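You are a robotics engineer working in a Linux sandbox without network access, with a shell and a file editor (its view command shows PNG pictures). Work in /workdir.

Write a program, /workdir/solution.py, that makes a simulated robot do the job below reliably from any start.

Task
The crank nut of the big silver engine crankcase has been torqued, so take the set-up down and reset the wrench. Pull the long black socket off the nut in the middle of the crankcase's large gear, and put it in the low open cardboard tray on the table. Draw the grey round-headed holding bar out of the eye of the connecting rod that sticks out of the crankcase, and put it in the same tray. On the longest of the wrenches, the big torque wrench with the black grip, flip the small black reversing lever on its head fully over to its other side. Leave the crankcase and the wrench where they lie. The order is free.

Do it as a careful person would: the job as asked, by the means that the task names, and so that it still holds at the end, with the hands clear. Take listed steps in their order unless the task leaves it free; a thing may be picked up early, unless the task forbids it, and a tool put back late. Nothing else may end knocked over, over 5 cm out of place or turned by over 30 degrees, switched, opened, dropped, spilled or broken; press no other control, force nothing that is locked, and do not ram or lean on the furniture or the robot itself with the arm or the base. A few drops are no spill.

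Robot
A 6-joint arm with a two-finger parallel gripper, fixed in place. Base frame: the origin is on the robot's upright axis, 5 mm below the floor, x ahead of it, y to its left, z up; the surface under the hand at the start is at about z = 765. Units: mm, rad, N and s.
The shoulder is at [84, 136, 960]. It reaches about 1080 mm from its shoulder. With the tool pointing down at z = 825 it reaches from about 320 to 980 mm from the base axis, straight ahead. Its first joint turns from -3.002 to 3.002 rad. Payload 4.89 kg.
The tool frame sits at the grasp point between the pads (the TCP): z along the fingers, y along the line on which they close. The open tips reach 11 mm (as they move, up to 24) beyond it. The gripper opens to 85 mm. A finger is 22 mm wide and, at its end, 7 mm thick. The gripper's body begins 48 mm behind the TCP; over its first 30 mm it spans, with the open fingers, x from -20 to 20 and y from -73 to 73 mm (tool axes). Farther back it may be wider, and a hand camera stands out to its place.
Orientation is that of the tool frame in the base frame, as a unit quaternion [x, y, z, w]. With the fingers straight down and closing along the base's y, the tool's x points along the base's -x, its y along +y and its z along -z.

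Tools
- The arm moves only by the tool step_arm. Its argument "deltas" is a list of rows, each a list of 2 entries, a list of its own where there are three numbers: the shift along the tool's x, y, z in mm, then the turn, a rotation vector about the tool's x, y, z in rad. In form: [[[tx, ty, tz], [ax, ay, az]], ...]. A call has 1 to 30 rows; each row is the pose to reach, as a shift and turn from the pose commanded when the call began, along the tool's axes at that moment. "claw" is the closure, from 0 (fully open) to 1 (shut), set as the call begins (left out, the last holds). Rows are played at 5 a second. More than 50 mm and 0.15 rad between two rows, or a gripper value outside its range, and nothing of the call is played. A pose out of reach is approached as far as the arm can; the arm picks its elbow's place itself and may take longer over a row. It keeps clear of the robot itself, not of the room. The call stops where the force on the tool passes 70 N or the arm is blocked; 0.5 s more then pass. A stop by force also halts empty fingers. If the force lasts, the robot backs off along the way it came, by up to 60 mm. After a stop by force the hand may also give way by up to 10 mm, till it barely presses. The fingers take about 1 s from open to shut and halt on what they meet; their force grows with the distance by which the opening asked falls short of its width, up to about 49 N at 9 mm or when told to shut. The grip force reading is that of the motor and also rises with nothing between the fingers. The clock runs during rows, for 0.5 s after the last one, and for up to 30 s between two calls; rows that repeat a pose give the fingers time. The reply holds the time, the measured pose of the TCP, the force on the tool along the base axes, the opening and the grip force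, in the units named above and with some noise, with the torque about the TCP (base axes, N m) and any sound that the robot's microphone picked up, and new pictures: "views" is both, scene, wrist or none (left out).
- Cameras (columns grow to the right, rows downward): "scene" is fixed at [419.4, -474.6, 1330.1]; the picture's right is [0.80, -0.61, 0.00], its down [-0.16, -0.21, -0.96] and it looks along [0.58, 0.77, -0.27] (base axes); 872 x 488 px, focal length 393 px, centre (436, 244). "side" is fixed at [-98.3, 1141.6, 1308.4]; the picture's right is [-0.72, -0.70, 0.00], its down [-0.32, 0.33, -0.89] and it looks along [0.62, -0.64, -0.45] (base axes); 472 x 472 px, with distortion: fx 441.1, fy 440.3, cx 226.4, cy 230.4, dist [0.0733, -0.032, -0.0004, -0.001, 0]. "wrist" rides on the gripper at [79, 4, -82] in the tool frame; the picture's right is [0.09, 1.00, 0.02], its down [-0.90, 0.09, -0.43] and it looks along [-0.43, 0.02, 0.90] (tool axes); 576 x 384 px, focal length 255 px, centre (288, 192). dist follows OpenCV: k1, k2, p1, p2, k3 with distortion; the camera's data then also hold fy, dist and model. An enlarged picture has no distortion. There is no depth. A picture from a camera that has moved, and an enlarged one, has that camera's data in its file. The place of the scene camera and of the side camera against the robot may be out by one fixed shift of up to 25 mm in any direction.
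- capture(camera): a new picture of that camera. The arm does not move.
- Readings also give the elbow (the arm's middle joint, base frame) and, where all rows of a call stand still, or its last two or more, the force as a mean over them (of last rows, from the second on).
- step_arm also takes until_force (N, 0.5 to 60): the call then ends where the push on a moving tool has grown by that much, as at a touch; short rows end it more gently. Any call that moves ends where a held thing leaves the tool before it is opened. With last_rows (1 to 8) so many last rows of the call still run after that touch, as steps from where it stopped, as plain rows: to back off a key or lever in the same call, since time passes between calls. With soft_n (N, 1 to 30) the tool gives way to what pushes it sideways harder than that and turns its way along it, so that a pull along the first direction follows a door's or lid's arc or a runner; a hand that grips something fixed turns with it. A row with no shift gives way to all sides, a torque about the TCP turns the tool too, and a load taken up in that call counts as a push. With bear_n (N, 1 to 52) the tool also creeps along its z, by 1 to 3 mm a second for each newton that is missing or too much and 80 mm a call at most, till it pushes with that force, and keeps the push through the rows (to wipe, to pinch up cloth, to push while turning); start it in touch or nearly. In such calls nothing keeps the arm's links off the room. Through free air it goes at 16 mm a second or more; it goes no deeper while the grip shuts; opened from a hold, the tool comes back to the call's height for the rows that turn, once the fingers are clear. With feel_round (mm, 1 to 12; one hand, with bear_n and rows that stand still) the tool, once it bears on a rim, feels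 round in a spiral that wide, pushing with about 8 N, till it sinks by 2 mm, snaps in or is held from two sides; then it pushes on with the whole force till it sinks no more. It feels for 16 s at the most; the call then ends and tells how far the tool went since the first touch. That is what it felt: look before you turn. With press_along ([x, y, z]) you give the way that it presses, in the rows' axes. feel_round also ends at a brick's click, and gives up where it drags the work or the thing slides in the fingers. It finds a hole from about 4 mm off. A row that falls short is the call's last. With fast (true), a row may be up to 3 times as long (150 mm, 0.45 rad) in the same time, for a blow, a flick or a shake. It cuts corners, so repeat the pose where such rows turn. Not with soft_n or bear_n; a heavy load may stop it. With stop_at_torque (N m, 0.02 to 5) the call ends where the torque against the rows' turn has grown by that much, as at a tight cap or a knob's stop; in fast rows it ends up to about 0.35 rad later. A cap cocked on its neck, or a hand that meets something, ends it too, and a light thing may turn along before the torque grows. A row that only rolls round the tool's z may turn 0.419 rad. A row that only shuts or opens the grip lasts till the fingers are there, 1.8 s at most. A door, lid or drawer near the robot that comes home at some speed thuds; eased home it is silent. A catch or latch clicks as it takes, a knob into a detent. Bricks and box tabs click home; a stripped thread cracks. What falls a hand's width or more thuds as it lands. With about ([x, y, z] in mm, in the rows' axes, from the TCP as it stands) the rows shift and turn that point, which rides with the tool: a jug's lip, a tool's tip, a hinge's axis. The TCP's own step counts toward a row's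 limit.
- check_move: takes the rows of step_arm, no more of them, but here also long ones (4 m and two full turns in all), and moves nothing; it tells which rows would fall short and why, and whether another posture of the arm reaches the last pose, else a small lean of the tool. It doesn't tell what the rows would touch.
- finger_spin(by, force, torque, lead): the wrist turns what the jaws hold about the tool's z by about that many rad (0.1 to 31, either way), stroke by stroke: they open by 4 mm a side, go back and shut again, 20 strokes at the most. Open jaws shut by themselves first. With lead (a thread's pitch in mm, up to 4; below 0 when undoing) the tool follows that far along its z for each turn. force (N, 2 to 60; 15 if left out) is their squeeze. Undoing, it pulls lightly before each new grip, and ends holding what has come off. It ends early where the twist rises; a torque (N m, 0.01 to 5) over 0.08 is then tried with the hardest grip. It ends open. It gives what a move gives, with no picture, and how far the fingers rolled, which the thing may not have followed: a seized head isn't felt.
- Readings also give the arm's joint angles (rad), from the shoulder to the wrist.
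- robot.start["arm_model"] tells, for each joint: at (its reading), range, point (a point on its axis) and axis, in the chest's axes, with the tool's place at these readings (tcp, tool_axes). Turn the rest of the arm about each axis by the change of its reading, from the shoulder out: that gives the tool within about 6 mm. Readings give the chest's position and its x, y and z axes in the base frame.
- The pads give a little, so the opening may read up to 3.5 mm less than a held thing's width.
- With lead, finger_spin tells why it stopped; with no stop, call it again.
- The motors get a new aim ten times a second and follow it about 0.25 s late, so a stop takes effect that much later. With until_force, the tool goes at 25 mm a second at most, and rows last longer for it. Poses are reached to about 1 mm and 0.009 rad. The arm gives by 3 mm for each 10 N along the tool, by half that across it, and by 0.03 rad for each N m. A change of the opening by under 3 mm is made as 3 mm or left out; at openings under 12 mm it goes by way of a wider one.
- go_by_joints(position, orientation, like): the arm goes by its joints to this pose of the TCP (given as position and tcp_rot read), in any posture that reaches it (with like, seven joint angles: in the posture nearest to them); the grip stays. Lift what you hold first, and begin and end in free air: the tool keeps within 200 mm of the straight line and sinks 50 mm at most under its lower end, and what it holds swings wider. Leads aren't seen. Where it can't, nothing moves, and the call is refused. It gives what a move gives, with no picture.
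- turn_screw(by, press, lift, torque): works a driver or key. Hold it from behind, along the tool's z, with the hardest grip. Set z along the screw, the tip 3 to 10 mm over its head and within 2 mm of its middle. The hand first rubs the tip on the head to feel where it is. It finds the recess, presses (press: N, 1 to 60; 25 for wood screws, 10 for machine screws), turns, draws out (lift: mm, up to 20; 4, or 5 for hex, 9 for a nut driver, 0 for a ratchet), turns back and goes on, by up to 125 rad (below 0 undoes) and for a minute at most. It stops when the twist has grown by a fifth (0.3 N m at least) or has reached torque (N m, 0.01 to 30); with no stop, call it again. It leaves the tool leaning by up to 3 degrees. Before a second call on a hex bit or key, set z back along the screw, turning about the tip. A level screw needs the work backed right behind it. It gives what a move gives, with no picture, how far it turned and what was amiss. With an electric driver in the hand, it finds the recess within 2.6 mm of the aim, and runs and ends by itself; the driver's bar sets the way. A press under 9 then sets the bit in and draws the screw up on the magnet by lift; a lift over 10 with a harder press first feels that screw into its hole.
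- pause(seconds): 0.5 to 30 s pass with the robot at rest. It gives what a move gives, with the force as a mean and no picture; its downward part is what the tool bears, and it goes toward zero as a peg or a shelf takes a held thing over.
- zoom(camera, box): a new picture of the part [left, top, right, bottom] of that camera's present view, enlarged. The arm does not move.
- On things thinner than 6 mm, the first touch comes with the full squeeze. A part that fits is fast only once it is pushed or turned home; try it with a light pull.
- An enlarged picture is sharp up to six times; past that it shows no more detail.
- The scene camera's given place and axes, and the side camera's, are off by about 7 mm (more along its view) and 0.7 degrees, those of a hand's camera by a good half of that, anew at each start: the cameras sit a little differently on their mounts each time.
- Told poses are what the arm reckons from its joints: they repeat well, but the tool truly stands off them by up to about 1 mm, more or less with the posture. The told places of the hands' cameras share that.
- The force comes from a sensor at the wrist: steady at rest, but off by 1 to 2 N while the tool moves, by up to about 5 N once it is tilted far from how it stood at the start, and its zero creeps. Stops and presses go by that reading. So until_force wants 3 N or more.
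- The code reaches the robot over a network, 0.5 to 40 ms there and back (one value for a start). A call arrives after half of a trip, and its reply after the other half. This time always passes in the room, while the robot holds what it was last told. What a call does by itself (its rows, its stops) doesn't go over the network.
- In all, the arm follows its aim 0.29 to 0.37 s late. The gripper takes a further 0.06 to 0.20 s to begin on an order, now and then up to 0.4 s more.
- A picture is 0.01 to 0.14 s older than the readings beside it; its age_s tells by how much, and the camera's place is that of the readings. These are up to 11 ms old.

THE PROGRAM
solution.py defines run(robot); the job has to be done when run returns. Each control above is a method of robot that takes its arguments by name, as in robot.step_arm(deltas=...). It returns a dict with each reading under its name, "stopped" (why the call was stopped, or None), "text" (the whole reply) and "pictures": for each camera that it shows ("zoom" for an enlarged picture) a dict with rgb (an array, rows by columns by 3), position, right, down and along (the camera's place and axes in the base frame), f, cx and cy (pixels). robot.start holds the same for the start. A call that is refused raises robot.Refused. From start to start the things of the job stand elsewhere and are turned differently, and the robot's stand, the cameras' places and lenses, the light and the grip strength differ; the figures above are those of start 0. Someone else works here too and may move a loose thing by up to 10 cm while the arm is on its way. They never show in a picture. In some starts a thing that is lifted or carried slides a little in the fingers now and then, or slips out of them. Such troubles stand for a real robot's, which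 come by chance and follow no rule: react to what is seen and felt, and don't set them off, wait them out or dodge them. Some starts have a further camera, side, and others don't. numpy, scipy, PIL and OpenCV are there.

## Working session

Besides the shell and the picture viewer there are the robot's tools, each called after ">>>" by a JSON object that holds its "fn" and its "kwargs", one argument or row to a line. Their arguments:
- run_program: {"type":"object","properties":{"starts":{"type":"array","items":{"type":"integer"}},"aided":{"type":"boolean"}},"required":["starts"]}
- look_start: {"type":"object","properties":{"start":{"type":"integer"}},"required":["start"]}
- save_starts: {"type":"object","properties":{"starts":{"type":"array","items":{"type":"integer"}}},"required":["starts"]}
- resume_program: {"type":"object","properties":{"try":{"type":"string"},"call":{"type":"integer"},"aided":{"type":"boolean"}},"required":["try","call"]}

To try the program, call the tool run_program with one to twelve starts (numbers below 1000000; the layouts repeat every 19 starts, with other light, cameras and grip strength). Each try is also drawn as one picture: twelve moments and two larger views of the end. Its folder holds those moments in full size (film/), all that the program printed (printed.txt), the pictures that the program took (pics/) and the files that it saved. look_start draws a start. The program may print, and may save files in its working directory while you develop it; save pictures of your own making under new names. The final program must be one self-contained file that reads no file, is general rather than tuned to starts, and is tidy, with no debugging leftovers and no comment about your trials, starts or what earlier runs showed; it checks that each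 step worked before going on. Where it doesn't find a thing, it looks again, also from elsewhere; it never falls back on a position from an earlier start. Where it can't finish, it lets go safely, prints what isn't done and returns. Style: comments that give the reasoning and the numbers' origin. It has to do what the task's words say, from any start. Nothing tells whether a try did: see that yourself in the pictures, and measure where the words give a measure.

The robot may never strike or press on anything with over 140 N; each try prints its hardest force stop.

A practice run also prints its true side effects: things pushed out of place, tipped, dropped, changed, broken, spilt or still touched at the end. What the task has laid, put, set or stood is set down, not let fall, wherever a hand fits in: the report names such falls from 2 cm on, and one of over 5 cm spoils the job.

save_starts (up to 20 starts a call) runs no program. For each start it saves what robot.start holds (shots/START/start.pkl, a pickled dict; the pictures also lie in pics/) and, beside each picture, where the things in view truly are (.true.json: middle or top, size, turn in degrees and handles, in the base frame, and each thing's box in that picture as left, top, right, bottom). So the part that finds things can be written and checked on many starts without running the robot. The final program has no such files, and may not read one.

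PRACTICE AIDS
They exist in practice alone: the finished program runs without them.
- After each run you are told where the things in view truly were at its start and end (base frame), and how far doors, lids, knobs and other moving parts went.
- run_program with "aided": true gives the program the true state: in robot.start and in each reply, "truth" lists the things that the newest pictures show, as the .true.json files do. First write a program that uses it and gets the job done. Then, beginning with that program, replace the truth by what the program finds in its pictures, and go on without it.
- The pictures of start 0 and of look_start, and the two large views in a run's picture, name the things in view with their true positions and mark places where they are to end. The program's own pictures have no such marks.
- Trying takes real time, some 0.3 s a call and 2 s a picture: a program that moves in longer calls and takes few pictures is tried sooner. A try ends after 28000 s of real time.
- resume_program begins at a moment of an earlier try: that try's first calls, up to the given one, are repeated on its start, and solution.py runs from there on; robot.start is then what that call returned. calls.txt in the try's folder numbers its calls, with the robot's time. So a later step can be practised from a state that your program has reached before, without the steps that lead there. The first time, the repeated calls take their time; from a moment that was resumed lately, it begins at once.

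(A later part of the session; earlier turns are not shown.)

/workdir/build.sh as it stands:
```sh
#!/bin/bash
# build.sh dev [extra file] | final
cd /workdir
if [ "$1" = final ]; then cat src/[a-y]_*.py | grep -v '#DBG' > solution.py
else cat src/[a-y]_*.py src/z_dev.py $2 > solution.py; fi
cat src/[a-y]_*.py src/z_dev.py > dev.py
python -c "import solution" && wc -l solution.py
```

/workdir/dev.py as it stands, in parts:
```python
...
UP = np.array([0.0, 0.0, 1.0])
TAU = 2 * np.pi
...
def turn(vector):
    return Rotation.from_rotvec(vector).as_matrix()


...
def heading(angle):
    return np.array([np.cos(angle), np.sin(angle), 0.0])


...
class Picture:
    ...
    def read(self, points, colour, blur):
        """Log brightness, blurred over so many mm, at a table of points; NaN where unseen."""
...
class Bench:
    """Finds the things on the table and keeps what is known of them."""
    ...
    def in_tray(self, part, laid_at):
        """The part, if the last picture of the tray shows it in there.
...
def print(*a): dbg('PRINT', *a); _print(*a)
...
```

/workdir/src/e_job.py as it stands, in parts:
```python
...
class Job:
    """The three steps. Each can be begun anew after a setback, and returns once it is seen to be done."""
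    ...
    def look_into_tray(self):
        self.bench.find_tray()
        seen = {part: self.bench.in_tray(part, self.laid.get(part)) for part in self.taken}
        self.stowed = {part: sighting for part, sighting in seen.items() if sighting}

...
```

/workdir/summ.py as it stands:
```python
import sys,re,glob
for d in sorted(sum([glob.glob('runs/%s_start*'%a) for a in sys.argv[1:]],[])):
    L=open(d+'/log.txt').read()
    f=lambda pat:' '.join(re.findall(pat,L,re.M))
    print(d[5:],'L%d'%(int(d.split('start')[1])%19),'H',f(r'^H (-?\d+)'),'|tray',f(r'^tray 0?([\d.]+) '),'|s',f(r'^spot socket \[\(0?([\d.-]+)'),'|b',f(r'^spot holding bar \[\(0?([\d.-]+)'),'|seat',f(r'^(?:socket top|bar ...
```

>>> {"fn": "run_program", "kwargs": {
  "starts": [135,105,109,155,156,157]
}}

```text
start 135: the program ran to its end; ended at 185 s after 90 calls; force stops 0; side effects: none; picture: runs/021_start135/film.png
truly, at the start (base frame, mm): deep socket middle [245.0, -770.0, 964.0], turned 160.0 degrees; crank holding bar middle [141.0, -765.0, 902.0], turned 156.0 degrees; large torque wrench reversing lever middle [447.0, -748.0, 790.0], turned to -0.0 degrees (shut 0.0, open 50.0); bottle cap middle [34.0, -923.0, 952.0], turned 172.0 degrees; chain tensioner guide middle [87.0, -825.0, 878.0], turned to -0.0 degrees (shut 0.0, open 12.0); iced tea bottle middle [34.0, -923.0, 860.0], turned 172.0 degrees; cam chain middle [135.0, -803.0, 845.0], turned to -1.5 degrees (shut -100.0, open 100.0); connecting rod middle [173.0, -778.0, 880.0], turned to -12.3 degrees (shut 0.0, open 360.0); cam chain middle [139.0, -777.0, 833.0], turned to 1.4 degrees (shut -100.0, open 100.0); cam chain middle [142.0, -753.0, 822.0], turned to -5.5 degrees (shut -100.0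, open 100.0); cam chain middle [145.0, -732.0, 812.0], turned to -3.1 degrees (shut -100.0, open 100.0); lamp tail button middle [108.0, -850.0, 786.0], slid to -0.0 (shut 0.0, open 3.0); large starter gear middle [234.0, -791.0, 920.0], turned to 0.0 degrees (shut 0.0, open 360.0); crankshaft middle [225.0, -809.0, 879.0], turned to -0.2 degrees (shut 0.0, open 360.0); small idler gear middle [256.0, -851.0, 940.0], turned to -0.0 degrees (shut 0.0, open 360.0); stubby inspection lamp middle [151.0, -874.0, 783.0], turned 60.0 degrees
truly, at the end (base frame, mm): deep socket middle [678.0, -534.0, 806.0], turned -74.0 degrees; crank holding bar middle [667.0, -454.0, 782.0], turned -100.0 degrees; large torque wrench reversing lever middle [444.0, -753.0, 790.0], turned to 50.0 degrees (shut 0.0, open 50.0); large torque wrench square drive middle [473.0, -765.0, 795.0], turned to 0.0 degrees (shut 0.0, open 360.0); crank nut middle [238.0, -784.0, 934.0], turned 160.0 degrees; small idler gear middle [256.0, -851.0, 940.0], turned to -0.0 degrees (shut 0.0, open 360.0); large starter gear middle [234.0, -791.0, 920.0], turned to 0.0 degrees (shut 0.0, open 360.0); engine crankcase middle [366.0, -863.0, 857.0], turned 160.0 degrees; small torque wrench setting grip middle [519.0, -660.0, 780.0], turned to 0.0 degrees (shut 0.0, open 270.0); bubble wrap middle [523.0, -805.0, 767.0]; large torque wrench middle [341.0, -692.0, 778.0], turned 151.0 degrees; small torque wrench middle [581.0, -798.0, 781.0], turned 114.0 degrees; taper punch middle [597.0, -763.0, 770.0], turned 24.0 degrees; crankshaft middle [225.0, -809.0, 879.0], turned to -0.2 degrees (shut 0.0, open 360.0); can lid middle [775.0, -819.0, 946.0], turned -107.0 degrees; extension bar middle [576.0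, -872.0, 781.0], turned 114.0 degrees
truly, parts that move: large torque wrench reversing lever turns from 0 (shut) to 50 (open) degrees: -0 at the start, -0 to 50 on the way, 50 at the end; chain tensioner guide turns from 0 (shut) to 12 (open) degrees: -0 at the start, -0 to -0 on the way, -0 at the end; cam chain turns from -100 (shut) to 100 (open) degrees: -1.5 at the start, -1.5 to -1.5 on the way, -1.5 at the end; connecting rod turns from 0 (shut) to 360 (open) degrees: -12.3 at the start, -12.3 to -12.1 on the way, -12.3 at the end; cam chain turns from -100 (shut) to 100 (open) degrees: 1.4 at the start, 1.4 to 1.4 on the way, 1.4 at the end; cam chain turns from -100 (shut) to 100 (open) degrees: -5.5 at the start, -5.6 to -5.5 on the way, -5.6 at the end; cam chain turns from -100 (shut) to 100 (open) degrees: -3.1 at the start, -3.1 to -3.1 on the way, -3.1 at the end; lamp tail button slides from 0 (shut) to 3 (open) mm: -0 at the start, -0 to -0 on the way, -0 at the end
Done: socket and bar are in the tray, the lever is over.

start 105: the program ran to its end; ended at 195 s after 96 calls; force stops 0; side effects: none; picture: runs/021_start105/film.png
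truly, at the start (base frame, mm): deep socket middle [749.0, -444.0, 953.0], turned -153.0 degrees; card tray top [745.0, 108.0, 756.0], turned -134.0 degrees; crank holding bar middle [674.0, -516.0, 891.0], turned -157.0 degrees; large torque wrench reversing lever middle [870.0, -281.0, 779.0], turned to -0.0 degrees (shut 0.0, open 50.0); low cardboard tray middle [745.0, 108.0, 778.0], turned -134.0 degrees
truly, at the end (base frame, mm): deep socket middle [795.0, 96.0, 795.0], turned -28.0 degrees; card tray top [745.0, 108.0, 756.0], turned -134.0 degrees; crank holding bar middle [714.0, 132.0, 771.0], turned -44.0 degrees; large torque wrench reversing lever middle [872.0, -287.0, 779.0], turned to 50.0 degrees (shut 0.0, open 50.0); large torque wrench square drive middle [900.0, -274.0, 784.0], turned to -0.0 degrees (shut 0.0, open 360.0); crank nut middle [754.0, -459.0, 923.0], turned -153.0 degrees; small idler gear middle [815.0, -491.0, 929.0], turned to -0.0 degrees (shut 0.0, open 360.0); small torque wrench setting grip middle [854.0, -169.0, 769.0], turned to 0.0 degrees (shut 0.0, open 270.0); large starter gear middle [756.0, -466.0, 909.0], turned to 0.0 degrees (shut 0.0, open 360.0); engine crankcase middle [899.0, -419.0, 846.0], turned -153.0 degrees; bubble wrap middle [963.0, -264.0, 756.0]; small torque wrench middle [998.0, -217.0, 770.0], turned 161.0 degrees; can lid middle [1145.0, -89.0, 935.0], turned -60.0 degrees; taper punch middle [983.0, -181.0, 759.0], turned 71.0 degrees; large torque wrench middle [757.0, -323.0, 767.0], turned -161.0 degrees; extension bar middle [1049.0, -271.0, 770.0], turned 161.0 degrees
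truly, parts that move: large torque wrench reversing lever turns from 0 (shut) to 50 (open) degrees: -0 at the start, -0 to 50 on the way, 50 at the end; large starter gear turns from 0 (shut) to 360 (open) degrees: 0 at the start, 0 to 0 on the way, 0 at the end; small idler gear turns from 0 (shut) to 360 (open) degrees: -0 at the start, -0 to -0 on the way, -0 at the end; crankshaft turns from 0 (shut) to 360 (open) degrees: -0.2 at the start, -0.2 to -0.2 on the way, -0.2 at the end; connecting rod turns from 0 (shut) to 360 (open) degrees: -12.3 at the start, -12.3 to -12.2 on the way, -12.3 at the end; cam chain turns from -100 (shut) to 100 (open) degrees: -1.5 at the start, -1.5 to -1.5 on the way, -1.5 at the end; chain tensioner guide turns from 0 (shut) to 12 (open) degrees: -0 at the start, -0 to -0 on the way, -0 at the end; cam chain turns from -100 (shut) to 100 (open) degrees: 1.4 at the start, 1.4 to 1.4 on the way, 1.4 at the end
Done: socket and bar are in the tray, the lever is over.

start 109: the program ran to its end; ended at 190 s after 93 calls; force stops 0; side effects: none; picture: runs/021_start109/film.png
truly, at the start (base frame, mm): deep socket middle [842.0, 96.0, 961.0], turned -114.0 degrees; card tray top [521.0, 724.0, 764.0], turned -65.0 degrees; crank holding bar middle [830.0, -6.0, 899.0], turned -117.0 degrees; large torque wrench reversing lever middle [833.0, 299.0, 787.0], turned to -0.0 degrees (shut 0.0, open 50.0); hand guard bracket middle [548.0, 446.0, 811.0], turned 25.0 degrees
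truly, at the end (base frame, mm): deep socket middle [562.0, 697.0, 803.0], turned -47.0 degrees; card tray top [521.0, 725.0, 764.0], turned -65.0 degrees; crank holding bar middle [502.0, 762.0, 779.0], turned -65.0 degrees; large torque wrench reversing lever middle [838.0, 296.0, 787.0], turned to 50.0 degrees (shut 0.0, open 50.0); large torque wrench square drive middle [853.0, 324.0, 791.0], turned to 0.0 degrees (shut 0.0, open 360.0); small idler gear middle [923.0, 102.0, 937.0], turned to -0.0 degrees (shut 0.0, open 360.0); crank nut middle [856.0, 88.0, 930.0], turned -114.0 degrees; large starter gear middle [862.0, 85.0, 916.0], turned to 0.0 degrees (shut 0.0, open 360.0); small torque wrench setting grip middle [749.0, 377.0, 777.0], turned to 0.0 degrees (shut 0.0, open 270.0); engine crankcase middle [942.0, 211.0, 853.0], turned -114.0 degrees; bubble wrap middle [895.0, 372.0, 764.0]; small torque wrench middle [891.0, 430.0, 777.0], turned -159.0 degrees; can lid middle [925.0, 622.0, 943.0], turned -21.0 degrees; small torque wrench reversing lever middle [935.0, 435.0, 780.0], turned to 0.0 degrees (shut 0.0, open 50.0); taper punch middle [857.0, 449.0, 767.0], turned 110.0 degrees; large torque wrench middle [771.0, 197.0, 775.0], turned -123.0 degrees
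truly, parts that move: large torque wrench reversing lever turns from 0 (shut) to 50 (open) degrees: -0 at the start, -0 to 50 on the way, 50 at the end; large starter gear turns from 0 (shut) to 360 (open) degrees: 0 at the start, 0 to 0 on the way, 0 at the end; small idler gear turns from 0 (shut) to 360 (open) degrees: -0 at the start, -0 to -0 on the way, -0 at the end; crankshaft turns from 0 (shut) to 360 (open) degrees: -0.2 at the start, -0.2 to -0.2 on the way, -0.2 at the end; connecting rod turns from 0 (shut) to 360 (open) degrees: -12.3 at the start, -12.3 to -12.3 on the way, -12.3 at the end; cam chain turns from -100 (shut) to 100 (open) degrees: -1.5 at the start, -1.5 to -1.5 on the way, -1.5 at the end; chain tensioner guide turns from 0 (shut) to 12 (open) degrees: -0 at the start, -0 to -0 on the way, -0 at the end; cam chain turns from -100 (shut) to 100 (open) degrees: 1.4 at the start, 1.4 to 1.4 on the way, 1.4 at the end
Done: socket and bar are in the tray, the lever is over.

start 155: the program ran to its end; ended at 182 s after 90 calls; force stops 0; side effects: none; picture: runs/021_start155/film.png
truly, at the start (base frame, mm): deep socket middle [812.0, 211.0, 956.0], turned -107.0 degrees; card tray top [438.0, 514.0, 760.0], turned -37.0 degrees; crank holding bar middle [812.0, 108.0, 894.0], turned -111.0 degrees; large torque wrench reversing lever middle [780.0, 412.0, 782.0], turned to -0.0 degrees (shut 0.0, open 50.0); bottle cap middle [940.0, -1.0, 944.0], turned -109.0 degrees
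truly, at the end (base frame, mm): deep socket middle [485.0, 510.0, 799.0], turned -28.0 degrees; card tray top [438.0, 514.0, 760.0], turned -37.0 degrees; crank holding bar middle [396.0, 541.0, 774.0], turned -37.0 degrees; large torque wrench reversing lever middle [785.0, 409.0, 782.0], turned to 50.0 degrees (shut 0.0, open 50.0); large torque wrench square drive middle [795.0, 439.0, 787.0], turned to -0.0 degrees (shut 0.0, open 360.0); crank nut middle [827.0, 205.0, 926.0], turned -107.0 degrees; small idler gear middle [892.0, 226.0, 932.0], turned to -0.0 degrees (shut 0.0, open 360.0); large starter gear middle [833.0, 202.0, 912.0], turned to 0.0 degrees (shut 0.0, open 360.0); engine crankcase middle [899.0, 337.0, 849.0], turned -107.0 degrees; small torque wrench setting grip middle [688.0, 479.0, 772.0], turned to 0.0 degrees (shut 0.0, open 270.0); bubble wrap middle [833.0, 491.0, 759.0]; large torque wrench middle [732.0, 302.0, 770.0], turned -115.0 degrees; small torque wrench middle [822.0, 549.0, 773.0], turned -153.0 degrees; crankshaft middle [852.0, 193.0, 871.0], turned to -0.2 degrees (shut 0.0, open 360.0); taper punch middle [786.0, 563.0, 763.0], turned 117.0 degrees; can lid middle [833.0, 743.0, 938.0], turned -14.0 degrees
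truly, parts that move: large torque wrench reversing lever turns from 0 (shut) to 50 (open) degrees: -0 at the start, -0 to 50 on the way, 50 at the end; large starter gear turns from 0 (shut) to 360 (open) degrees: 0 at the start, 0 to 0 on the way, 0 at the end; small idler gear turns from 0 (shut) to 360 (open) degrees: -0 at the start, -0 to -0 on the way, -0 at the end; crankshaft turns from 0 (shut) to 360 (open) degrees: -0.2 at the start, -0.2 to -0.2 on the way, -0.2 at the end; connecting rod turns from 0 (shut) to 360 (open) degrees: -12.3 at the start, -12.3 to -12.3 on the way, -12.3 at the end; cam chain turns from -100 (shut) to 100 (open) degrees: -1.5 at the start, -1.5 to -1.5 on the way, -1.5 at the end; cam chain turns from -100 (shut) to 100 (open) degrees: 1.4 at the start, 1.4 to 1.4 on the way, 1.4 at the end; chain tensioner guide turns from 0 (shut) to 12 (open) degrees: -0 at the start, -0 to -0 on the way, -0 at the end
Done: socket and bar are in the tray, the lever is over.

start 156: the program ran to its end; ended at 184 s after 90 calls; force stops 0; side effects: none; picture: runs/021_start156/film.png
truly, at the start (base frame, mm): deep socket middle [779.0, 291.0, 965.0], turned -105.0 degrees; card tray top [456.0, 751.0, 768.0], turned -28.0 degrees; crank holding bar middle [784.0, 187.0, 903.0], turned -108.0 degrees; large torque wrench setting grip middle [596.0, 157.0, 783.0], turned to 0.0 degrees (shut 0.0, open 270.0); connecting rod middle [794.0, 220.0, 881.0], turned to -12.3 degrees (shut 0.0, open 360.0); chain tensioner guide middle [848.0, 139.0, 878.0], turned to -0.0 degrees (shut 0.0, open 12.0); bottle cap middle [925.0, 101.0, 952.0], turned -98.0 degrees; cam chain middle [751.0, 188.0, 812.0], turned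 to -3.1 degrees (shut -100.0, open 100.0); cam chain middle [772.0, 187.0, 822.0], turned to -5.5 degrees (shut -100.0, open 100.0); cam chain middle [796.0, 186.0, 834.0], turned to 1.4 degrees (shut -100.0, open 100.0); large starter gear middle [801.0, 282.0, 920.0], turned to 0.0 degrees (shut 0.0, open 360.0); cam chain middle [823.0, 185.0, 846.0], turned to -1.5 degrees (shut -100.0, open 100.0); crankshaft middle [820.0, 275.0, 880.0], turned to -0.2 degrees (shut 0.0, open 360.0)
truly, at the end (base frame, mm): deep socket middle [505.0, 756.0, 807.0], turned -20.0 degrees; card tray top [456.0, 751.0, 768.0], turned -28.0 degrees; crank holding bar middle [412.0, 772.0, 782.0], turned -29.0 degrees; large torque wrench reversing lever middle [745.0, 487.0, 791.0], turned to 50.0 degrees (shut 0.0, open 50.0); crank nut middle [795.0, 285.0, 934.0], turned -105.0 degrees; large torque wrench square drive middle [754.0, 517.0, 795.0], turned to -0.0 degrees (shut 0.0, open 360.0); small idler gear middle [859.0, 309.0, 941.0], turned to -0.0 degrees (shut 0.0, open 360.0); large starter gear middle [801.0, 282.0, 920.0], turned to 0.0 degrees (shut 0.0, open 360.0); engine crankcase middle [861.0, 420.0, 857.0], turned -105.0 degrees; small torque wrench setting grip middle [644.0, 553.0, 781.0], turned to 0.0 degrees (shut 0.0, open 270.0); bubble wrap middle [789.0, 571.0, 767.0]; large torque wrench middle [694.0, 378.0, 779.0], turned -113.0 degrees; small torque wrench middle [776.0, 628.0, 781.0], turned -150.0 degrees; crankshaft middle [820.0, 275.0, 880.0], turned to -0.2 degrees (shut 0.0, open 360.0); small torque wrench reversing lever middle [818.0, 640.0, 784.0], turned to 0.0 degrees (shut 0.0, open 50.0); taper punch middle [739.0, 641.0, 771.0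], turned 119.0 degrees
truly, parts that move: large torque wrench setting grip turns from 0 (shut) to 270 (open) degrees: 0 at the start, 0 to 0 on the way, 0 at the end; connecting rod turns from 0 (shut) to 360 (open) degrees: -12.3 at the start, -12.3 to -12.3 on the way, -12.3 at the end; chain tensioner guide turns from 0 (shut) to 12 (open) degrees: -0 at the start, -0 to -0 on the way, -0 at the end; cam chain turns from -100 (shut) to 100 (open) degrees: -3.1 at the start, -3.1 to -3.1 on the way, -3.1 at the end; cam chain turns from -100 (shut) to 100 (open) degrees: -5.5 at the start, -5.6 to -5.5 on the way, -5.6 at the end; cam chain turns from -100 (shut) to 100 (open) degrees: 1.4 at the start, 1.4 to 1.4 on the way, 1.4 at the end; large starter gear turns from 0 (shut) to 360 (open) degrees: 0 at the start, 0 to 0 on the way, 0 at the end; cam chain turns from -100 (shut) to 100 (open) degrees: -1.5 at the start, -1.5 to -1.5 on the way, -1.5 at the end
Done: socket and bar are in the tray, the lever is over.

start 157: the program ran to its end; ended at 191 s after 93 calls; force stops 0; side effects: none; picture: runs/021_start157/film.png
truly, at the start (base frame, mm): deep socket middle [694.0, -521.0, 957.0], turned -157.0 degrees; card tray top [851.0, 112.0, 761.0], turned 149.0 degrees; crank holding bar middle [614.0, -588.0, 895.0], turned -161.0 degrees; large torque wrench setting grip middle [475.0, -458.0, 776.0], turned to 0.0 degrees (shut 0.0, open 270.0)
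truly, at the end (base frame, mm): deep socket middle [853.0, 61.0, 800.0], turned -107.0 degrees; card tray top [851.0, 112.0, 761.0], turned 149.0 degrees; crank holding bar middle [872.0, 148.0, 776.0], turned -122.0 degrees; large torque wrench reversing lever middle [829.0, -374.0, 783.0], turned to 50.0 degrees (shut 0.0, open 50.0); large torque wrench square drive middle [858.0, -362.0, 788.0], turned to -0.0 degrees (shut 0.0, open 360.0); crank nut middle [698.0, -537.0, 927.0], turned -157.0 degrees; small idler gear middle [756.0, -573.0, 934.0], turned to -0.0 degrees (shut 0.0, open 360.0); small torque wrench setting grip middle [819.0, -254.0, 774.0], turned to 0.0 degrees (shut 0.0, open 270.0); large starter gear middle [700.0, -543.0, 913.0], turned to 0.0 degrees (shut 0.0, open 360.0); engine crankcase middle [846.0, -507.0, 850.0], turned -157.0 degrees; bubble wrap middle [921.0, -357.0, 760.0]; small torque wrench middle [959.0, -312.0, 774.0], turned 157.0 degrees; can lid middle [1115.0, -196.0, 939.0], turned -65.0 degrees; taper punch middle [946.0, -275.0, 764.0], turned 67.0 degrees; large torque wrench middle [713.0, -405.0, 771.0], turned -163.0 degrees; extension bar middle [1005.0, -370.0, 774.0], turned 157.0 degrees
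truly, parts that move: large torque wrench setting grip turns from 0 (shut) to 270 (open) degrees: 0 at the start, 0 to 0 on the way, 0 at the end; large starter gear turns from 0 (shut) to 360 (open) degrees: 0 at the start, 0 to 0 on the way, 0 at the end; small idler gear turns from 0 (shut) to 360 (open) degrees: -0 at the start, -0 to -0 on the way, -0 at the end; crankshaft turns from 0 (shut) to 360 (open) degrees: -0.2 at the start, -0.2 to -0.2 on the way, -0.2 at the end; cam chain turns from -100 (shut) to 100 (open) degrees: -1.5 at the start, -1.5 to -1.5 on the way, -1.5 at the end; chain tensioner guide turns from 0 (shut) to 12 (open) degrees: -0 at the start, -0 to -0 on the way, -0 at the end; cam chain turns from -100 (shut) to 100 (open) degrees: 1.4 at the start, 1.4 to 1.4 on the way, 1.4 at the end; cam chain turns from -100 (shut) to 100 (open) degrees: -5.5 at the start, -5.6 to -5.5 on the way, -5.6 at the end
Done: socket and bar are in the tray, the lever is over.
```

```bash
cd /workdir
python summ.py 021; cat runs/021_start105/printed.txt; grep -v TRUE runs/021_start105/log.txt | tail -32 | cut -c1-260
```

```text
021_start105 L10 H 60 80 33 0 |tray .54 .54 .56 .57 .58 |s .23 .62 .64 .66 |b .26 .62 |seat .58 .92 |chk .73 .74 |head .79 .76 .80 |lev -26.4 24.2 |g ['81']  
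021_start109 L14 H 57 90 35 1 |tray .46 .43 .49 .43 .53 |s .21 .6 .62 .56 |b .28 .56 |seat .56 .90 |chk .46 .68 |head .79 .79 .83 |lev -27.0 23.4 |g ['90']  
021_start135 L2 H 59 86 34 -0 |tray .54 .55 .58 .59 .58 |s .19 .62 .62 .62 |b .17 .54 |seat .66 .92 |chk .48 .69 |head .79 .61 .81 |lev -24.0 25.8 |g ['39']  
021_start155 L3 H 58 89 36 -0 |tray .55 .55 .53 .54 .51 |s .2 .65 .66 .63 |b .31 .54 |seat .56 .91 |chk .47 .64 |head .83 .67 .81 |lev -24.9 25.6 |g ['37']  
021_start156 L4 H 59 80 34 1 |tray .53 .54 .54 .53 .54 |s .26 .62 .65 .62 |b .16 .57 |seat .57 .91 |chk .44 .70 |head .79 .77 .79 |lev -26.5 25.1 |g ['29']  
021_start157 L5 H 58 89 34 1 |tray .53 .56 .56 .57 .57 .61 |s .21 .39 .44 .44 |b .29 .53 |seat .59 .92 |chk .56 .72 |head .82 .78 .83 |lev -26.2 24.0 |g ['52']  
Done: socket and bar are in the tray, the lever is over.
tray 0.58 [747.23 106.98 753.11   0.8    1.01]
spot holding bar [(0.62, 0, array([711.48, 128.3 , 772.61,   0.82])), (0.59, 0, array([711.41, 128.3 , 772.61,   0.82])), (0.45, 1, array([711.02, 129.38, 767.61,   0.81]))]
spot socket [(0.66, 0, array([794.55,  95.98, 796.11,   0.05])), (0.26, 1, array([816.92,  98.83, 773.61,   0.11])), (0.22, 1, array([646.79, 137.42, 773.61,   0.8 ]))]
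  #73 t=144.9 n=5 {'claw': 0.0} [709.5, 95.5, 1177.8] F [-0.7, -1.3, 0.2] w 85.30 g 0.00 
aim lean 0.00 [ 0.83 -0.56  0.  ] [ 0.83 -0.56  0.  ]
  #75 t=148.7 n=15 {} [480.2, -287.8, 1326.5] F [0.1, -0.5, 0.0] w 85.30 g 0.10 
big torque wrench swing [(0.7588677524377949, array([ 684.68, -346.  ,  767.11,    0.33])), (0.5214474504017218, array([1019.77, -187.3 ,  767.11,    6.16]))]
aim lean 0.00 [ 0.95 -0.32  0.  ] [-0.1   0.99  0.  ]
  #78 t=157.7 n=23 {} [888.4, -233.6, 1063.0] F [-0.3, -1.6, 0.4] w 85.30 g 0.00 
head 0.79 [ 877.   -282.27  777.11    0.32]
lever 0.76 -26.43
  #80 t=159.3 n=3 {} [874.0, -229.8, 1093.2] F [-0.6, -1.1, 0.1] w 85.30 g 0.10 
  #81 t=163.6 n=18 {} [831.4, -267.2, 1093.8] F [-0.5, 0.0, 0.2] w 85.30 g 0.00 
  #82 t=166.1 n=9 {} [873.4, -282.5, 887.0] F [-0.3, 0.1, 0.5] w 85.30 g 0.10 
near 0.76 [ 0.18  0.27 -0.36  0.01]
  #84 t=168.9 n=5 {'claw': 0.8117647058823529} [873.3, -282.5, 887.1] F [-0.5, -0.4, 0.2] w 16.00 g 0.10 
  #85 t=170.3 n=4 {} [874.4, -281.3, 819.8] F [-0.7, -0.6, 0.5] w 16.00 g 0.10 
  #86 t=174.3 n=20 {'until_force': 4} [874.3, -281.5, 800.5] F [-0.4, -0.8, 1.4] w 16.00 g 0.10 ["stopped in row 17: the force on the tool changed by as much as was asked; the commanded pose now lies on the row's line, as far along as the tool got"]
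H 0.21
  #87 t=175.4 n=2 {} [874.4, -281.3, 801.5] F [-0.2, -0.7, 0.2] w 16.00 g 0.10 
  #88 t=177.2 n=5 {'claw': 0.9529411764705882} [874.4, -281.5, 801.5] F [-1.0, -0.2, 0.6] w 7.10 g 66.80 
  #89 t=183.7 n=29 {'stop_at_torque': 1.2} [874.9, -283.3, 801.4] F [-0.6, 0.8, 0.3] w 7.10 g 65.70 ['heard: click']
  #90 t=185.8 n=5 {'claw': 0.8117647058823529} [874.9, -283.5, 801.4] F [-1.1, -0.8, 0.5] w 16.40 g 0.10 
  #91 t=187.1 n=3 {} [874.9, -283.5, 861.9] F [-0.2, -0.8, -0.6] w 16.40 g 0.00 
  #92 t=189.6 n=9 {} [831.9, -269.0, 1092.5] F [-0.1, -0.4, -0.4] w 16.40 g 0.10 
  #93 t=192.2 n=5 {'claw': 0.0} [831.9, -269.0, 1092.7] F [-0.2, -0.5, 0.0] w 85.30 g 0.00 
aim lean 0.00 [ 0.95 -0.32  0.  ] [-0.1   0.99  0.  ]
  #95 t=194.9 n=10 {} [890.8, -235.6, 1062.7] F [-1.9, -1.7, 0.6] w 85.30 g 0.10 
head 0.80 [ 877.16 -281.75  777.11    0.36]
lever 0.76 24.27
PRINT Done: socket and bar are in the tray, the lever is over.
cpu 20.55
```

```bash
cd /workdir && python - <<'EOF'
p='src/e_job.py'; s=open(p).read()
s=s.replace('''        seen = {part: self.bench.in_tray(part, self.laid.get(part)) for part in self.taken}
''','''        loose = self.taken - {self.grasp.part} if self.arm.holding else self.taken
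        seen = {part: self.bench.in_tray(part, self.laid.get(part)) for part in loose}
''')
open(p,'w').write(s)
EOF
cat > moved.py <<'EOF'
# practice: spoil what is known of the tray, crankcase and wrench once each, as if they had been moved
DONE = set(); RNG = []
def push(job, what):
    if not RNG: RNG.append(np.random.default_rng(int(abs(job.arm.robot.start['position'][0] * 10))))
    if what in DONE: return None
    DONE.add(what); r = RNG[0]
    d = heading(r.uniform(0, TAU)) * r.uniform(40, 100); a = r.uniform(-0.25, 0.25)
    print('MOVED', what, d.round(), round(a, 2)); return d, a
_take, _seat, _head = Job.take, Job.over_seat, Bench.find_head
def take(self, grasp):
    _take(self, grasp)
    if m := push(self, 'tray' + grasp.part): self.bench.tray = self.bench.tray + np.r_[m[0], m[1], 0]
def over_seat(self, part):
    if m := push(self, 'case' + part): self.bench.origin = self.bench.origin + m[0]; self.bench.axes = turn(UP * m[1]) @ self.bench.axes
    return _seat(self, part)
def find_head(self):
    _head(self)
    if m := push(self, 'head'):
        v = self.head_picture; R = turn(UP * m[1]); v.eye = self.head[:3] + m[0] + R @ (v.eye - self.head[:3]); v.axes = R @ v.axes
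        self.head = self.head + np.r_[m[0], m[1]]
Job.take, Job.over_seat, Bench.find_head = take, over_seat, find_head
EOF
./build.sh dev moved.py
```

```text
1236 solution.py
```

>>> {"fn": "run_program", "kwargs": {
  "starts": [158,159,160,161],
  "aided": true
}}

```text
start 158: the program ran to its end; ended at 324 s after 176 calls; force stops 0; side effects: none; picture: runs/022_start158/film.png
truly, at the start (base frame, mm): deep socket middle [828.0, 134.0, 960.0], turned -114.0 degrees; card tray top [523.0, 612.0, 764.0], turned 152.0 degrees; crank holding bar middle [816.0, 31.0, 898.0], turned -118.0 degrees; large torque wrench reversing lever middle [820.0, 337.0, 786.0], turned to -0.0 degrees (shut 0.0, open 50.0); funnel middle [464.0, 322.0, 822.0], turned -140.0 degrees; large torque wrench setting grip middle [626.0, 31.0, 779.0], turned to 0.0 degrees (shut 0.0, open 270.0)
truly, at the end (base frame, mm): deep socket middle [576.0, 613.0, 803.0], turned -20.0 degrees; card tray top [523.0, 612.0, 764.0], turned 152.0 degrees; crank holding bar middle [489.0, 630.0, 779.0], turned -28.0 degrees; large torque wrench reversing lever middle [826.0, 334.0, 786.0], turned to 50.0 degrees (shut 0.0, open 50.0); large torque wrench square drive middle [840.0, 362.0, 791.0], turned to -0.0 degrees (shut 0.0, open 360.0); crank nut middle [842.0, 126.0, 930.0], turned -114.0 degrees; small idler gear middle [910.0, 139.0, 937.0], turned to -0.0 degrees (shut 0.0, open 360.0); large starter gear middle [848.0, 122.0, 916.0], turned to 0.0 degrees (shut 0.0, open 360.0); small torque wrench setting grip middle [737.0, 415.0, 777.0], turned to 0.0 degrees (shut 0.0, open 270.0); engine crankcase middle [930.0, 249.0, 853.0], turned -114.0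 degrees; bubble wrap middle [882.0, 409.0, 763.0]; small torque wrench middle [879.0, 468.0, 777.0], turned -160.0 degrees; large torque wrench middle [762.0, 233.0, 774.0], turned -121.0 degrees; taper punch middle [845.0, 486.0, 767.0], turned 110.0 degrees; can lid middle [913.0, 659.0, 942.0], turned -21.0 degrees; crankshaft middle [866.0, 112.0, 876.0], turned to -0.2 degrees (shut 0.0, open 360.0)
truly, parts that move: large torque wrench reversing lever turns from 0 (shut) to 50 (open) degrees: -0 at the start, -0 to 50 on the way, 50 at the end; large torque wrench setting grip turns from 0 (shut) to 270 (open) degrees: 0 at the start, 0 to 0 on the way, 0 at the end; large starter gear turns from 0 (shut) to 360 (open) degrees: 0 at the start, 0 to 0 on the way, 0 at the end; small idler gear turns from 0 (shut) to 360 (open) degrees: -0 at the start, -0 to -0 on the way, -0 at the end; crankshaft turns from 0 (shut) to 360 (open) degrees: -0.2 at the start, -0.2 to -0.2 on the way, -0.2 at the end; connecting rod turns from 0 (shut) to 360 (open) degrees: -12.3 at the start, -12.3 to -12.3 on the way, -12.3 at the end; cam chain turns from -100 (shut) to 100 (open) degrees: -1.5 at the start, -1.5 to -1.5 on the way, -1.5 at the end; cam chain turns from -100 (shut) to 100 (open) degrees: 1.4 at the start, 1.4 to 1.4 on the way, 1.4 at the end
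MOVED casesocket [23. 41.  0.] 0.22
Setback: the crankcase has been moved.
MOVED traysocket [ 20. -86.   0.] 0.15
MOVED caseholding bar [-63. -13.   0.] -0.15
Setback: the crankcase has been moved.
MOVED trayholding bar [39. 12.  0.] -0.18
MOVED head [-50.  39.   0.] -0.12
Setback: the wrench has been moved.
Done: socket and bar are in the tray, the lever is over.

start 159: the program ran to its end; ended at 323 s after 173 calls; force stops 0; side effects: none; picture: runs/022_start159/film.png
truly, at the start (base frame, mm): deep socket middle [817.0, 234.0, 962.0], turned -106.0 degrees; card tray top [496.0, 566.0, 765.0], turned -91.0 degrees; crank holding bar middle [819.0, 130.0, 900.0], turned -110.0 degrees; large torque wrench reversing lever middle [781.0, 434.0, 788.0], turned to -0.0 degrees (shut 0.0, open 50.0); low cardboard tray middle [496.0, 566.0, 786.0], turned -91.0 degrees
truly, at the end (base frame, mm): deep socket middle [543.0, 593.0, 804.0], turned 7.0 degrees; card tray top [496.0, 566.0, 765.0], turned -91.0 degrees; crank holding bar middle [452.0, 561.0, 780.0], turned -2.0 degrees; large torque wrench reversing lever middle [787.0, 431.0, 788.0], turned to 50.0 degrees (shut 0.0, open 50.0); large torque wrench square drive middle [797.0, 461.0, 792.0], turned to 0.0 degrees (shut 0.0, open 360.0); crank nut middle [832.0, 228.0, 931.0], turned -106.0 degrees; small idler gear middle [896.0, 250.0, 938.0], turned to -0.0 degrees (shut 0.0, open 360.0); small torque wrench setting grip middle [688.0, 499.0, 778.0], turned to 0.0 degrees (shut 0.0, open 270.0); large starter gear middle [838.0, 225.0, 917.0], turned to 0.0 degrees (shut 0.0, open 360.0); engine crankcase middle [901.0, 361.0, 854.0], turned -106.0 degrees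; bubble wrap middle [832.0, 514.0, 765.0]; large torque wrench middle [739.0, 321.0, 776.0], turned -112.0 degrees; small torque wrench middle [821.0, 571.0, 779.0], turned -152.0 degrees; taper punch middle [785.0, 585.0, 768.0], turned 118.0 degrees; can lid middle [829.0, 766.0, 944.0], turned -14.0 degrees; crankshaft middle [856.0, 217.0, 877.0], turned to -0.2 degrees (shut 0.0, open 360.0)
truly, parts that move: large torque wrench reversing lever turns from 0 (shut) to 50 (open) degrees: -0 at the start, -0 to 50 on the way, 50 at the end; large starter gear turns from 0 (shut) to 360 (open) degrees: 0 at the start, 0 to 0 on the way, 0 at the end; small idler gear turns from 0 (shut) to 360 (open) degrees: -0 at the start, -0 to -0 on the way, -0 at the end; crankshaft turns from 0 (shut) to 360 (open) degrees: -0.2 at the start, -0.2 to -0.2 on the way, -0.2 at the end; connecting rod turns from 0 (shut) to 360 (open) degrees: -12.3 at the start, -12.3 to -12.3 on the way, -12.3 at the end; cam chain turns from -100 (shut) to 100 (open) degrees: -1.5 at the start, -1.5 to -1.5 on the way, -1.5 at the end; cam chain turns from -100 (shut) to 100 (open) degrees: 1.4 at the start, 1.4 to 1.4 on the way, 1.4 at the end; chain tensioner guide turns from 0 (shut) to 12 (open) degrees: -0 at the start, -0 to -0 on the way, -0 at the end
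MOVED casesocket [93.  3.  0.] 0.18
Setback: the crankcase has been moved.
MOVED traysocket [79. -6.  0.] 0.2
MOVED caseholding bar [52. 15.  0.] -0.21
Setback: the crankcase has been moved.
MOVED trayholding bar [84. -2.  0.] -0.13
MOVED head [-49.  54.   0.] -0.2
Setback: the wrench has been moved.
Done: socket and bar are in the tray, the lever is over.

start 160: the program ran to its end; ended at 318 s after 174 calls; force stops 0; side effects: none; picture: runs/022_start160/film.png
truly, at the start (base frame, mm): deep socket middle [435.0, 720.0, 952.0], turned -63.0 degrees; card tray top [37.0, 630.0, 756.0], turned -24.0 degrees; crank holding bar middle [508.0, 646.0, 890.0], turned -66.0 degrees; large torque wrench reversing lever middle [272.0, 840.0, 778.0], turned to -0.0 degrees (shut 0.0, open 50.0); lid middle [267.0, 392.0, 967.0], turned 79.0 degrees; motor oil bottle middle [267.0, 392.0, 863.0], turned 79.0 degrees; large torque wrench setting grip middle [389.0, 497.0, 770.0], turned to 0.0 degrees (shut 0.0, open 270.0); connecting rod middle [494.0, 677.0, 868.0], turned to -12.3 degrees (shut 0.0, open 360.0); large starter gear middle [457.0, 728.0, 908.0], turned to 0.0 degrees (shut 0.0, open 360.0); chain tensioner guide middle [589.0, 654.0, 866.0], turned to -0.0 degrees (shut 0.0, open 12.0); cam chain middle [483.0, 625.0, 800.0], turned to -3.1 degrees (shut -100.0, open 100.0); cam chain middle [500.0, 638.0, 810.0], turned to -5.5 degrees (shut -100.0, open 100.0); cam chain middle [519.0, 654.0, 821.0], turned to 1.4 degrees (shut -100.0, open 100.0); cam chain middle [539.0, 671.0, 834.0], turned to -1.5 degrees (shut -100.0, open 100.0)
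truly, at the end (base frame, mm): deep socket middle [87.0, 635.0, 795.0], turned -16.0 degrees; card tray top [37.0, 630.0, 756.0], turned -24.0 degrees; crank holding bar middle [-2.0, 650.0, 770.0], turned -24.0 degrees; large torque wrench reversing lever middle [277.0, 843.0, 778.0], turned to 50.0 degrees (shut 0.0, open 50.0); large torque wrench square drive middle [264.0, 871.0, 783.0], turned to -0.0 degrees (shut 0.0, open 360.0); crank nut middle [450.0, 726.0, 922.0], turned -62.0 degrees; small idler gear middle [482.0, 787.0, 928.0], turned to -0.0 degrees (shut 0.0, open 360.0); small torque wrench setting grip middle [159.0, 824.0, 769.0], turned to 0.0 degrees (shut 0.0, open 270.0); large starter gear middle [457.0, 728.0, 908.0], turned to 0.0 degrees (shut 0.0, open 360.0); engine crankcase middle [409.0, 871.0, 845.0], turned -62.0 degrees; bubble wrap middle [254.0, 934.0, 755.0]; small torque wrench middle [206.0, 968.0, 769.0], turned -108.0 degrees; large torque wrench middle [313.0, 728.0, 766.0], turned -71.0 degrees; can lid middle [77.0, 1114.0, 934.0], turned 30.0 degrees; taper punch middle [170.0, 953.0, 758.0], turned 162.0 degrees; extension bar middle [260.0, 1019.0, 769.0], turned -108.0 degrees
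truly, parts that move: large torque wrench reversing lever turns from 0 (shut) to 50 (open) degrees: -0 at the start, -0 to 50 on the way, 50 at the end; large torque wrench setting grip turns from 0 (shut) to 270 (open) degrees: 0 at the start, 0 to 0 on the way, 0 at the end; connecting rod turns from 0 (shut) to 360 (open) degrees: -12.3 at the start, -12.3 to -12.3 on the way, -12.3 at the end; large starter gear turns from 0 (shut) to 360 (open) degrees: 0 at the start, 0 to 0 on the way, 0 at the end; chain tensioner guide turns from 0 (shut) to 12 (open) degrees: -0 at the start, -0 to -0 on the way, -0 at the end; cam chain turns from -100 (shut) to 100 (open) degrees: -3.1 at the start, -3.1 to -3.1 on the way, -3.1 at the end; cam chain turns from -100 (shut) to 100 (open) degrees: -5.5 at the start, -5.6 to -5.5 on the way, -5.6 at the end; cam chain turns from -100 (shut) to 100 (open) degrees: 1.4 at the start, 1.4 to 1.4 on the way, 1.4 at the end
MOVED casesocket [-81.  55.   0.] -0.08
Setback: the crankcase has been moved.
MOVED traysocket [20. 67.  0.] 0.24
MOVED caseholding bar [50. 86.  0.] -0.05
Setback: the crankcase has been moved.
MOVED trayholding bar [66. 27.  0.] 0.15
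MOVED head [-24.  81.   0.] -0.14
Setback: the arm fell short of a pose.
Done: socket and bar are in the tray, the lever is over.

start 161: the program ran to its end; ended at 328 s after 179 calls; force stops 0; side effects: none; picture: runs/022_start161/film.png
truly, at the start (base frame, mm): deep socket middle [784.0, 162.0, 956.0], turned -111.0 degrees; card tray top [502.0, 761.0, 760.0], turned 133.0 degrees; crank holding bar middle [777.0, 59.0, 894.0], turned -114.0 degrees; large torque wrench setting grip middle [587.0, 48.0, 775.0], turned to 0.0 degrees (shut 0.0, open 270.0)
truly, at the end (base frame, mm): deep socket middle [548.0, 747.0, 799.0], turned -39.0 degrees; card tray top [502.0, 761.0, 760.0], turned 133.0 degrees; crank holding bar middle [469.0, 788.0, 774.0], turned -47.0 degrees; large torque wrench reversing lever middle [770.0, 361.0, 782.0], turned to 50.0 degrees (shut 0.0, open 50.0); large torque wrench square drive middle [782.0, 390.0, 787.0], turned to 0.0 degrees (shut 0.0, open 360.0); small idler gear middle [865.0, 172.0, 933.0], turned to -0.0 degrees (shut 0.0, open 360.0); crank nut middle [798.0, 155.0, 926.0], turned -111.0 degrees; small torque wrench setting grip middle [677.0, 438.0, 773.0], turned to 0.0 degrees (shut 0.0, open 270.0); engine crankcase middle [879.0, 282.0, 849.0], turned -111.0 degrees; large starter gear middle [804.0, 151.0, 912.0], turned to 0.0 degrees (shut 0.0, open 360.0); bubble wrap middle [823.0, 440.0, 759.0]; small torque wrench middle [816.0, 498.0, 773.0], turned -156.0 degrees; can lid middle [840.0, 692.0, 938.0], turned -18.0 degrees; taper punch middle [781.0, 515.0, 762.0], turned 113.0 degrees; large torque wrench middle [711.0, 257.0, 770.0], turned -118.0 degrees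; extension bar middle [890.0, 492.0, 773.0], turned -156.0 degrees
truly, parts that move: large torque wrench setting grip turns from 0 (shut) to 270 (open) degrees: 0 at the start, 0 to 0 on the way, 0 at the end; large starter gear turns from 0 (shut) to 360 (open) degrees: 0 at the start, 0 to 0 on the way, 0 at the end; small idler gear turns from 0 (shut) to 360 (open) degrees: -0 at the start, -0 to -0 on the way, -0 at the end; crankshaft turns from 0 (shut) to 360 (open) degrees: -0.2 at the start, -0.2 to -0.2 on the way, -0.2 at the end; connecting rod turns from 0 (shut) to 360 (open) degrees: -12.3 at the start, -12.3 to -12.3 on the way, -12.3 at the end; cam chain turns from -100 (shut) to 100 (open) degrees: -1.5 at the start, -1.5 to -1.5 on the way, -1.5 at the end; chain tensioner guide turns from 0 (shut) to 12 (open) degrees: -0 at the start, -0 to -0 on the way, -0 at the end; cam chain turns from -100 (shut) to 100 (open) degrees: 1.4 at the start, 1.4 to 1.4 on the way, 1.4 at the end
MOVED casesocket [38. 68.  0.] 0.14
Setback: the crankcase has been moved.
MOVED traysocket [53.  2.  0.] -0.15
MOVED caseholding bar [ 2. 51.  0.] 0.14
Setback: the crankcase has been moved.
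MOVED trayholding bar [58. -2.  0.] 0.15
MOVED head [-59.  26.   0.] 0.09
Setback: the wrench has been moved.
Done: socket and bar are in the tray, the lever is over.
```

```bash
cd /workdir
./build.sh dev drop.py
```

```text
1252 solution.py
```

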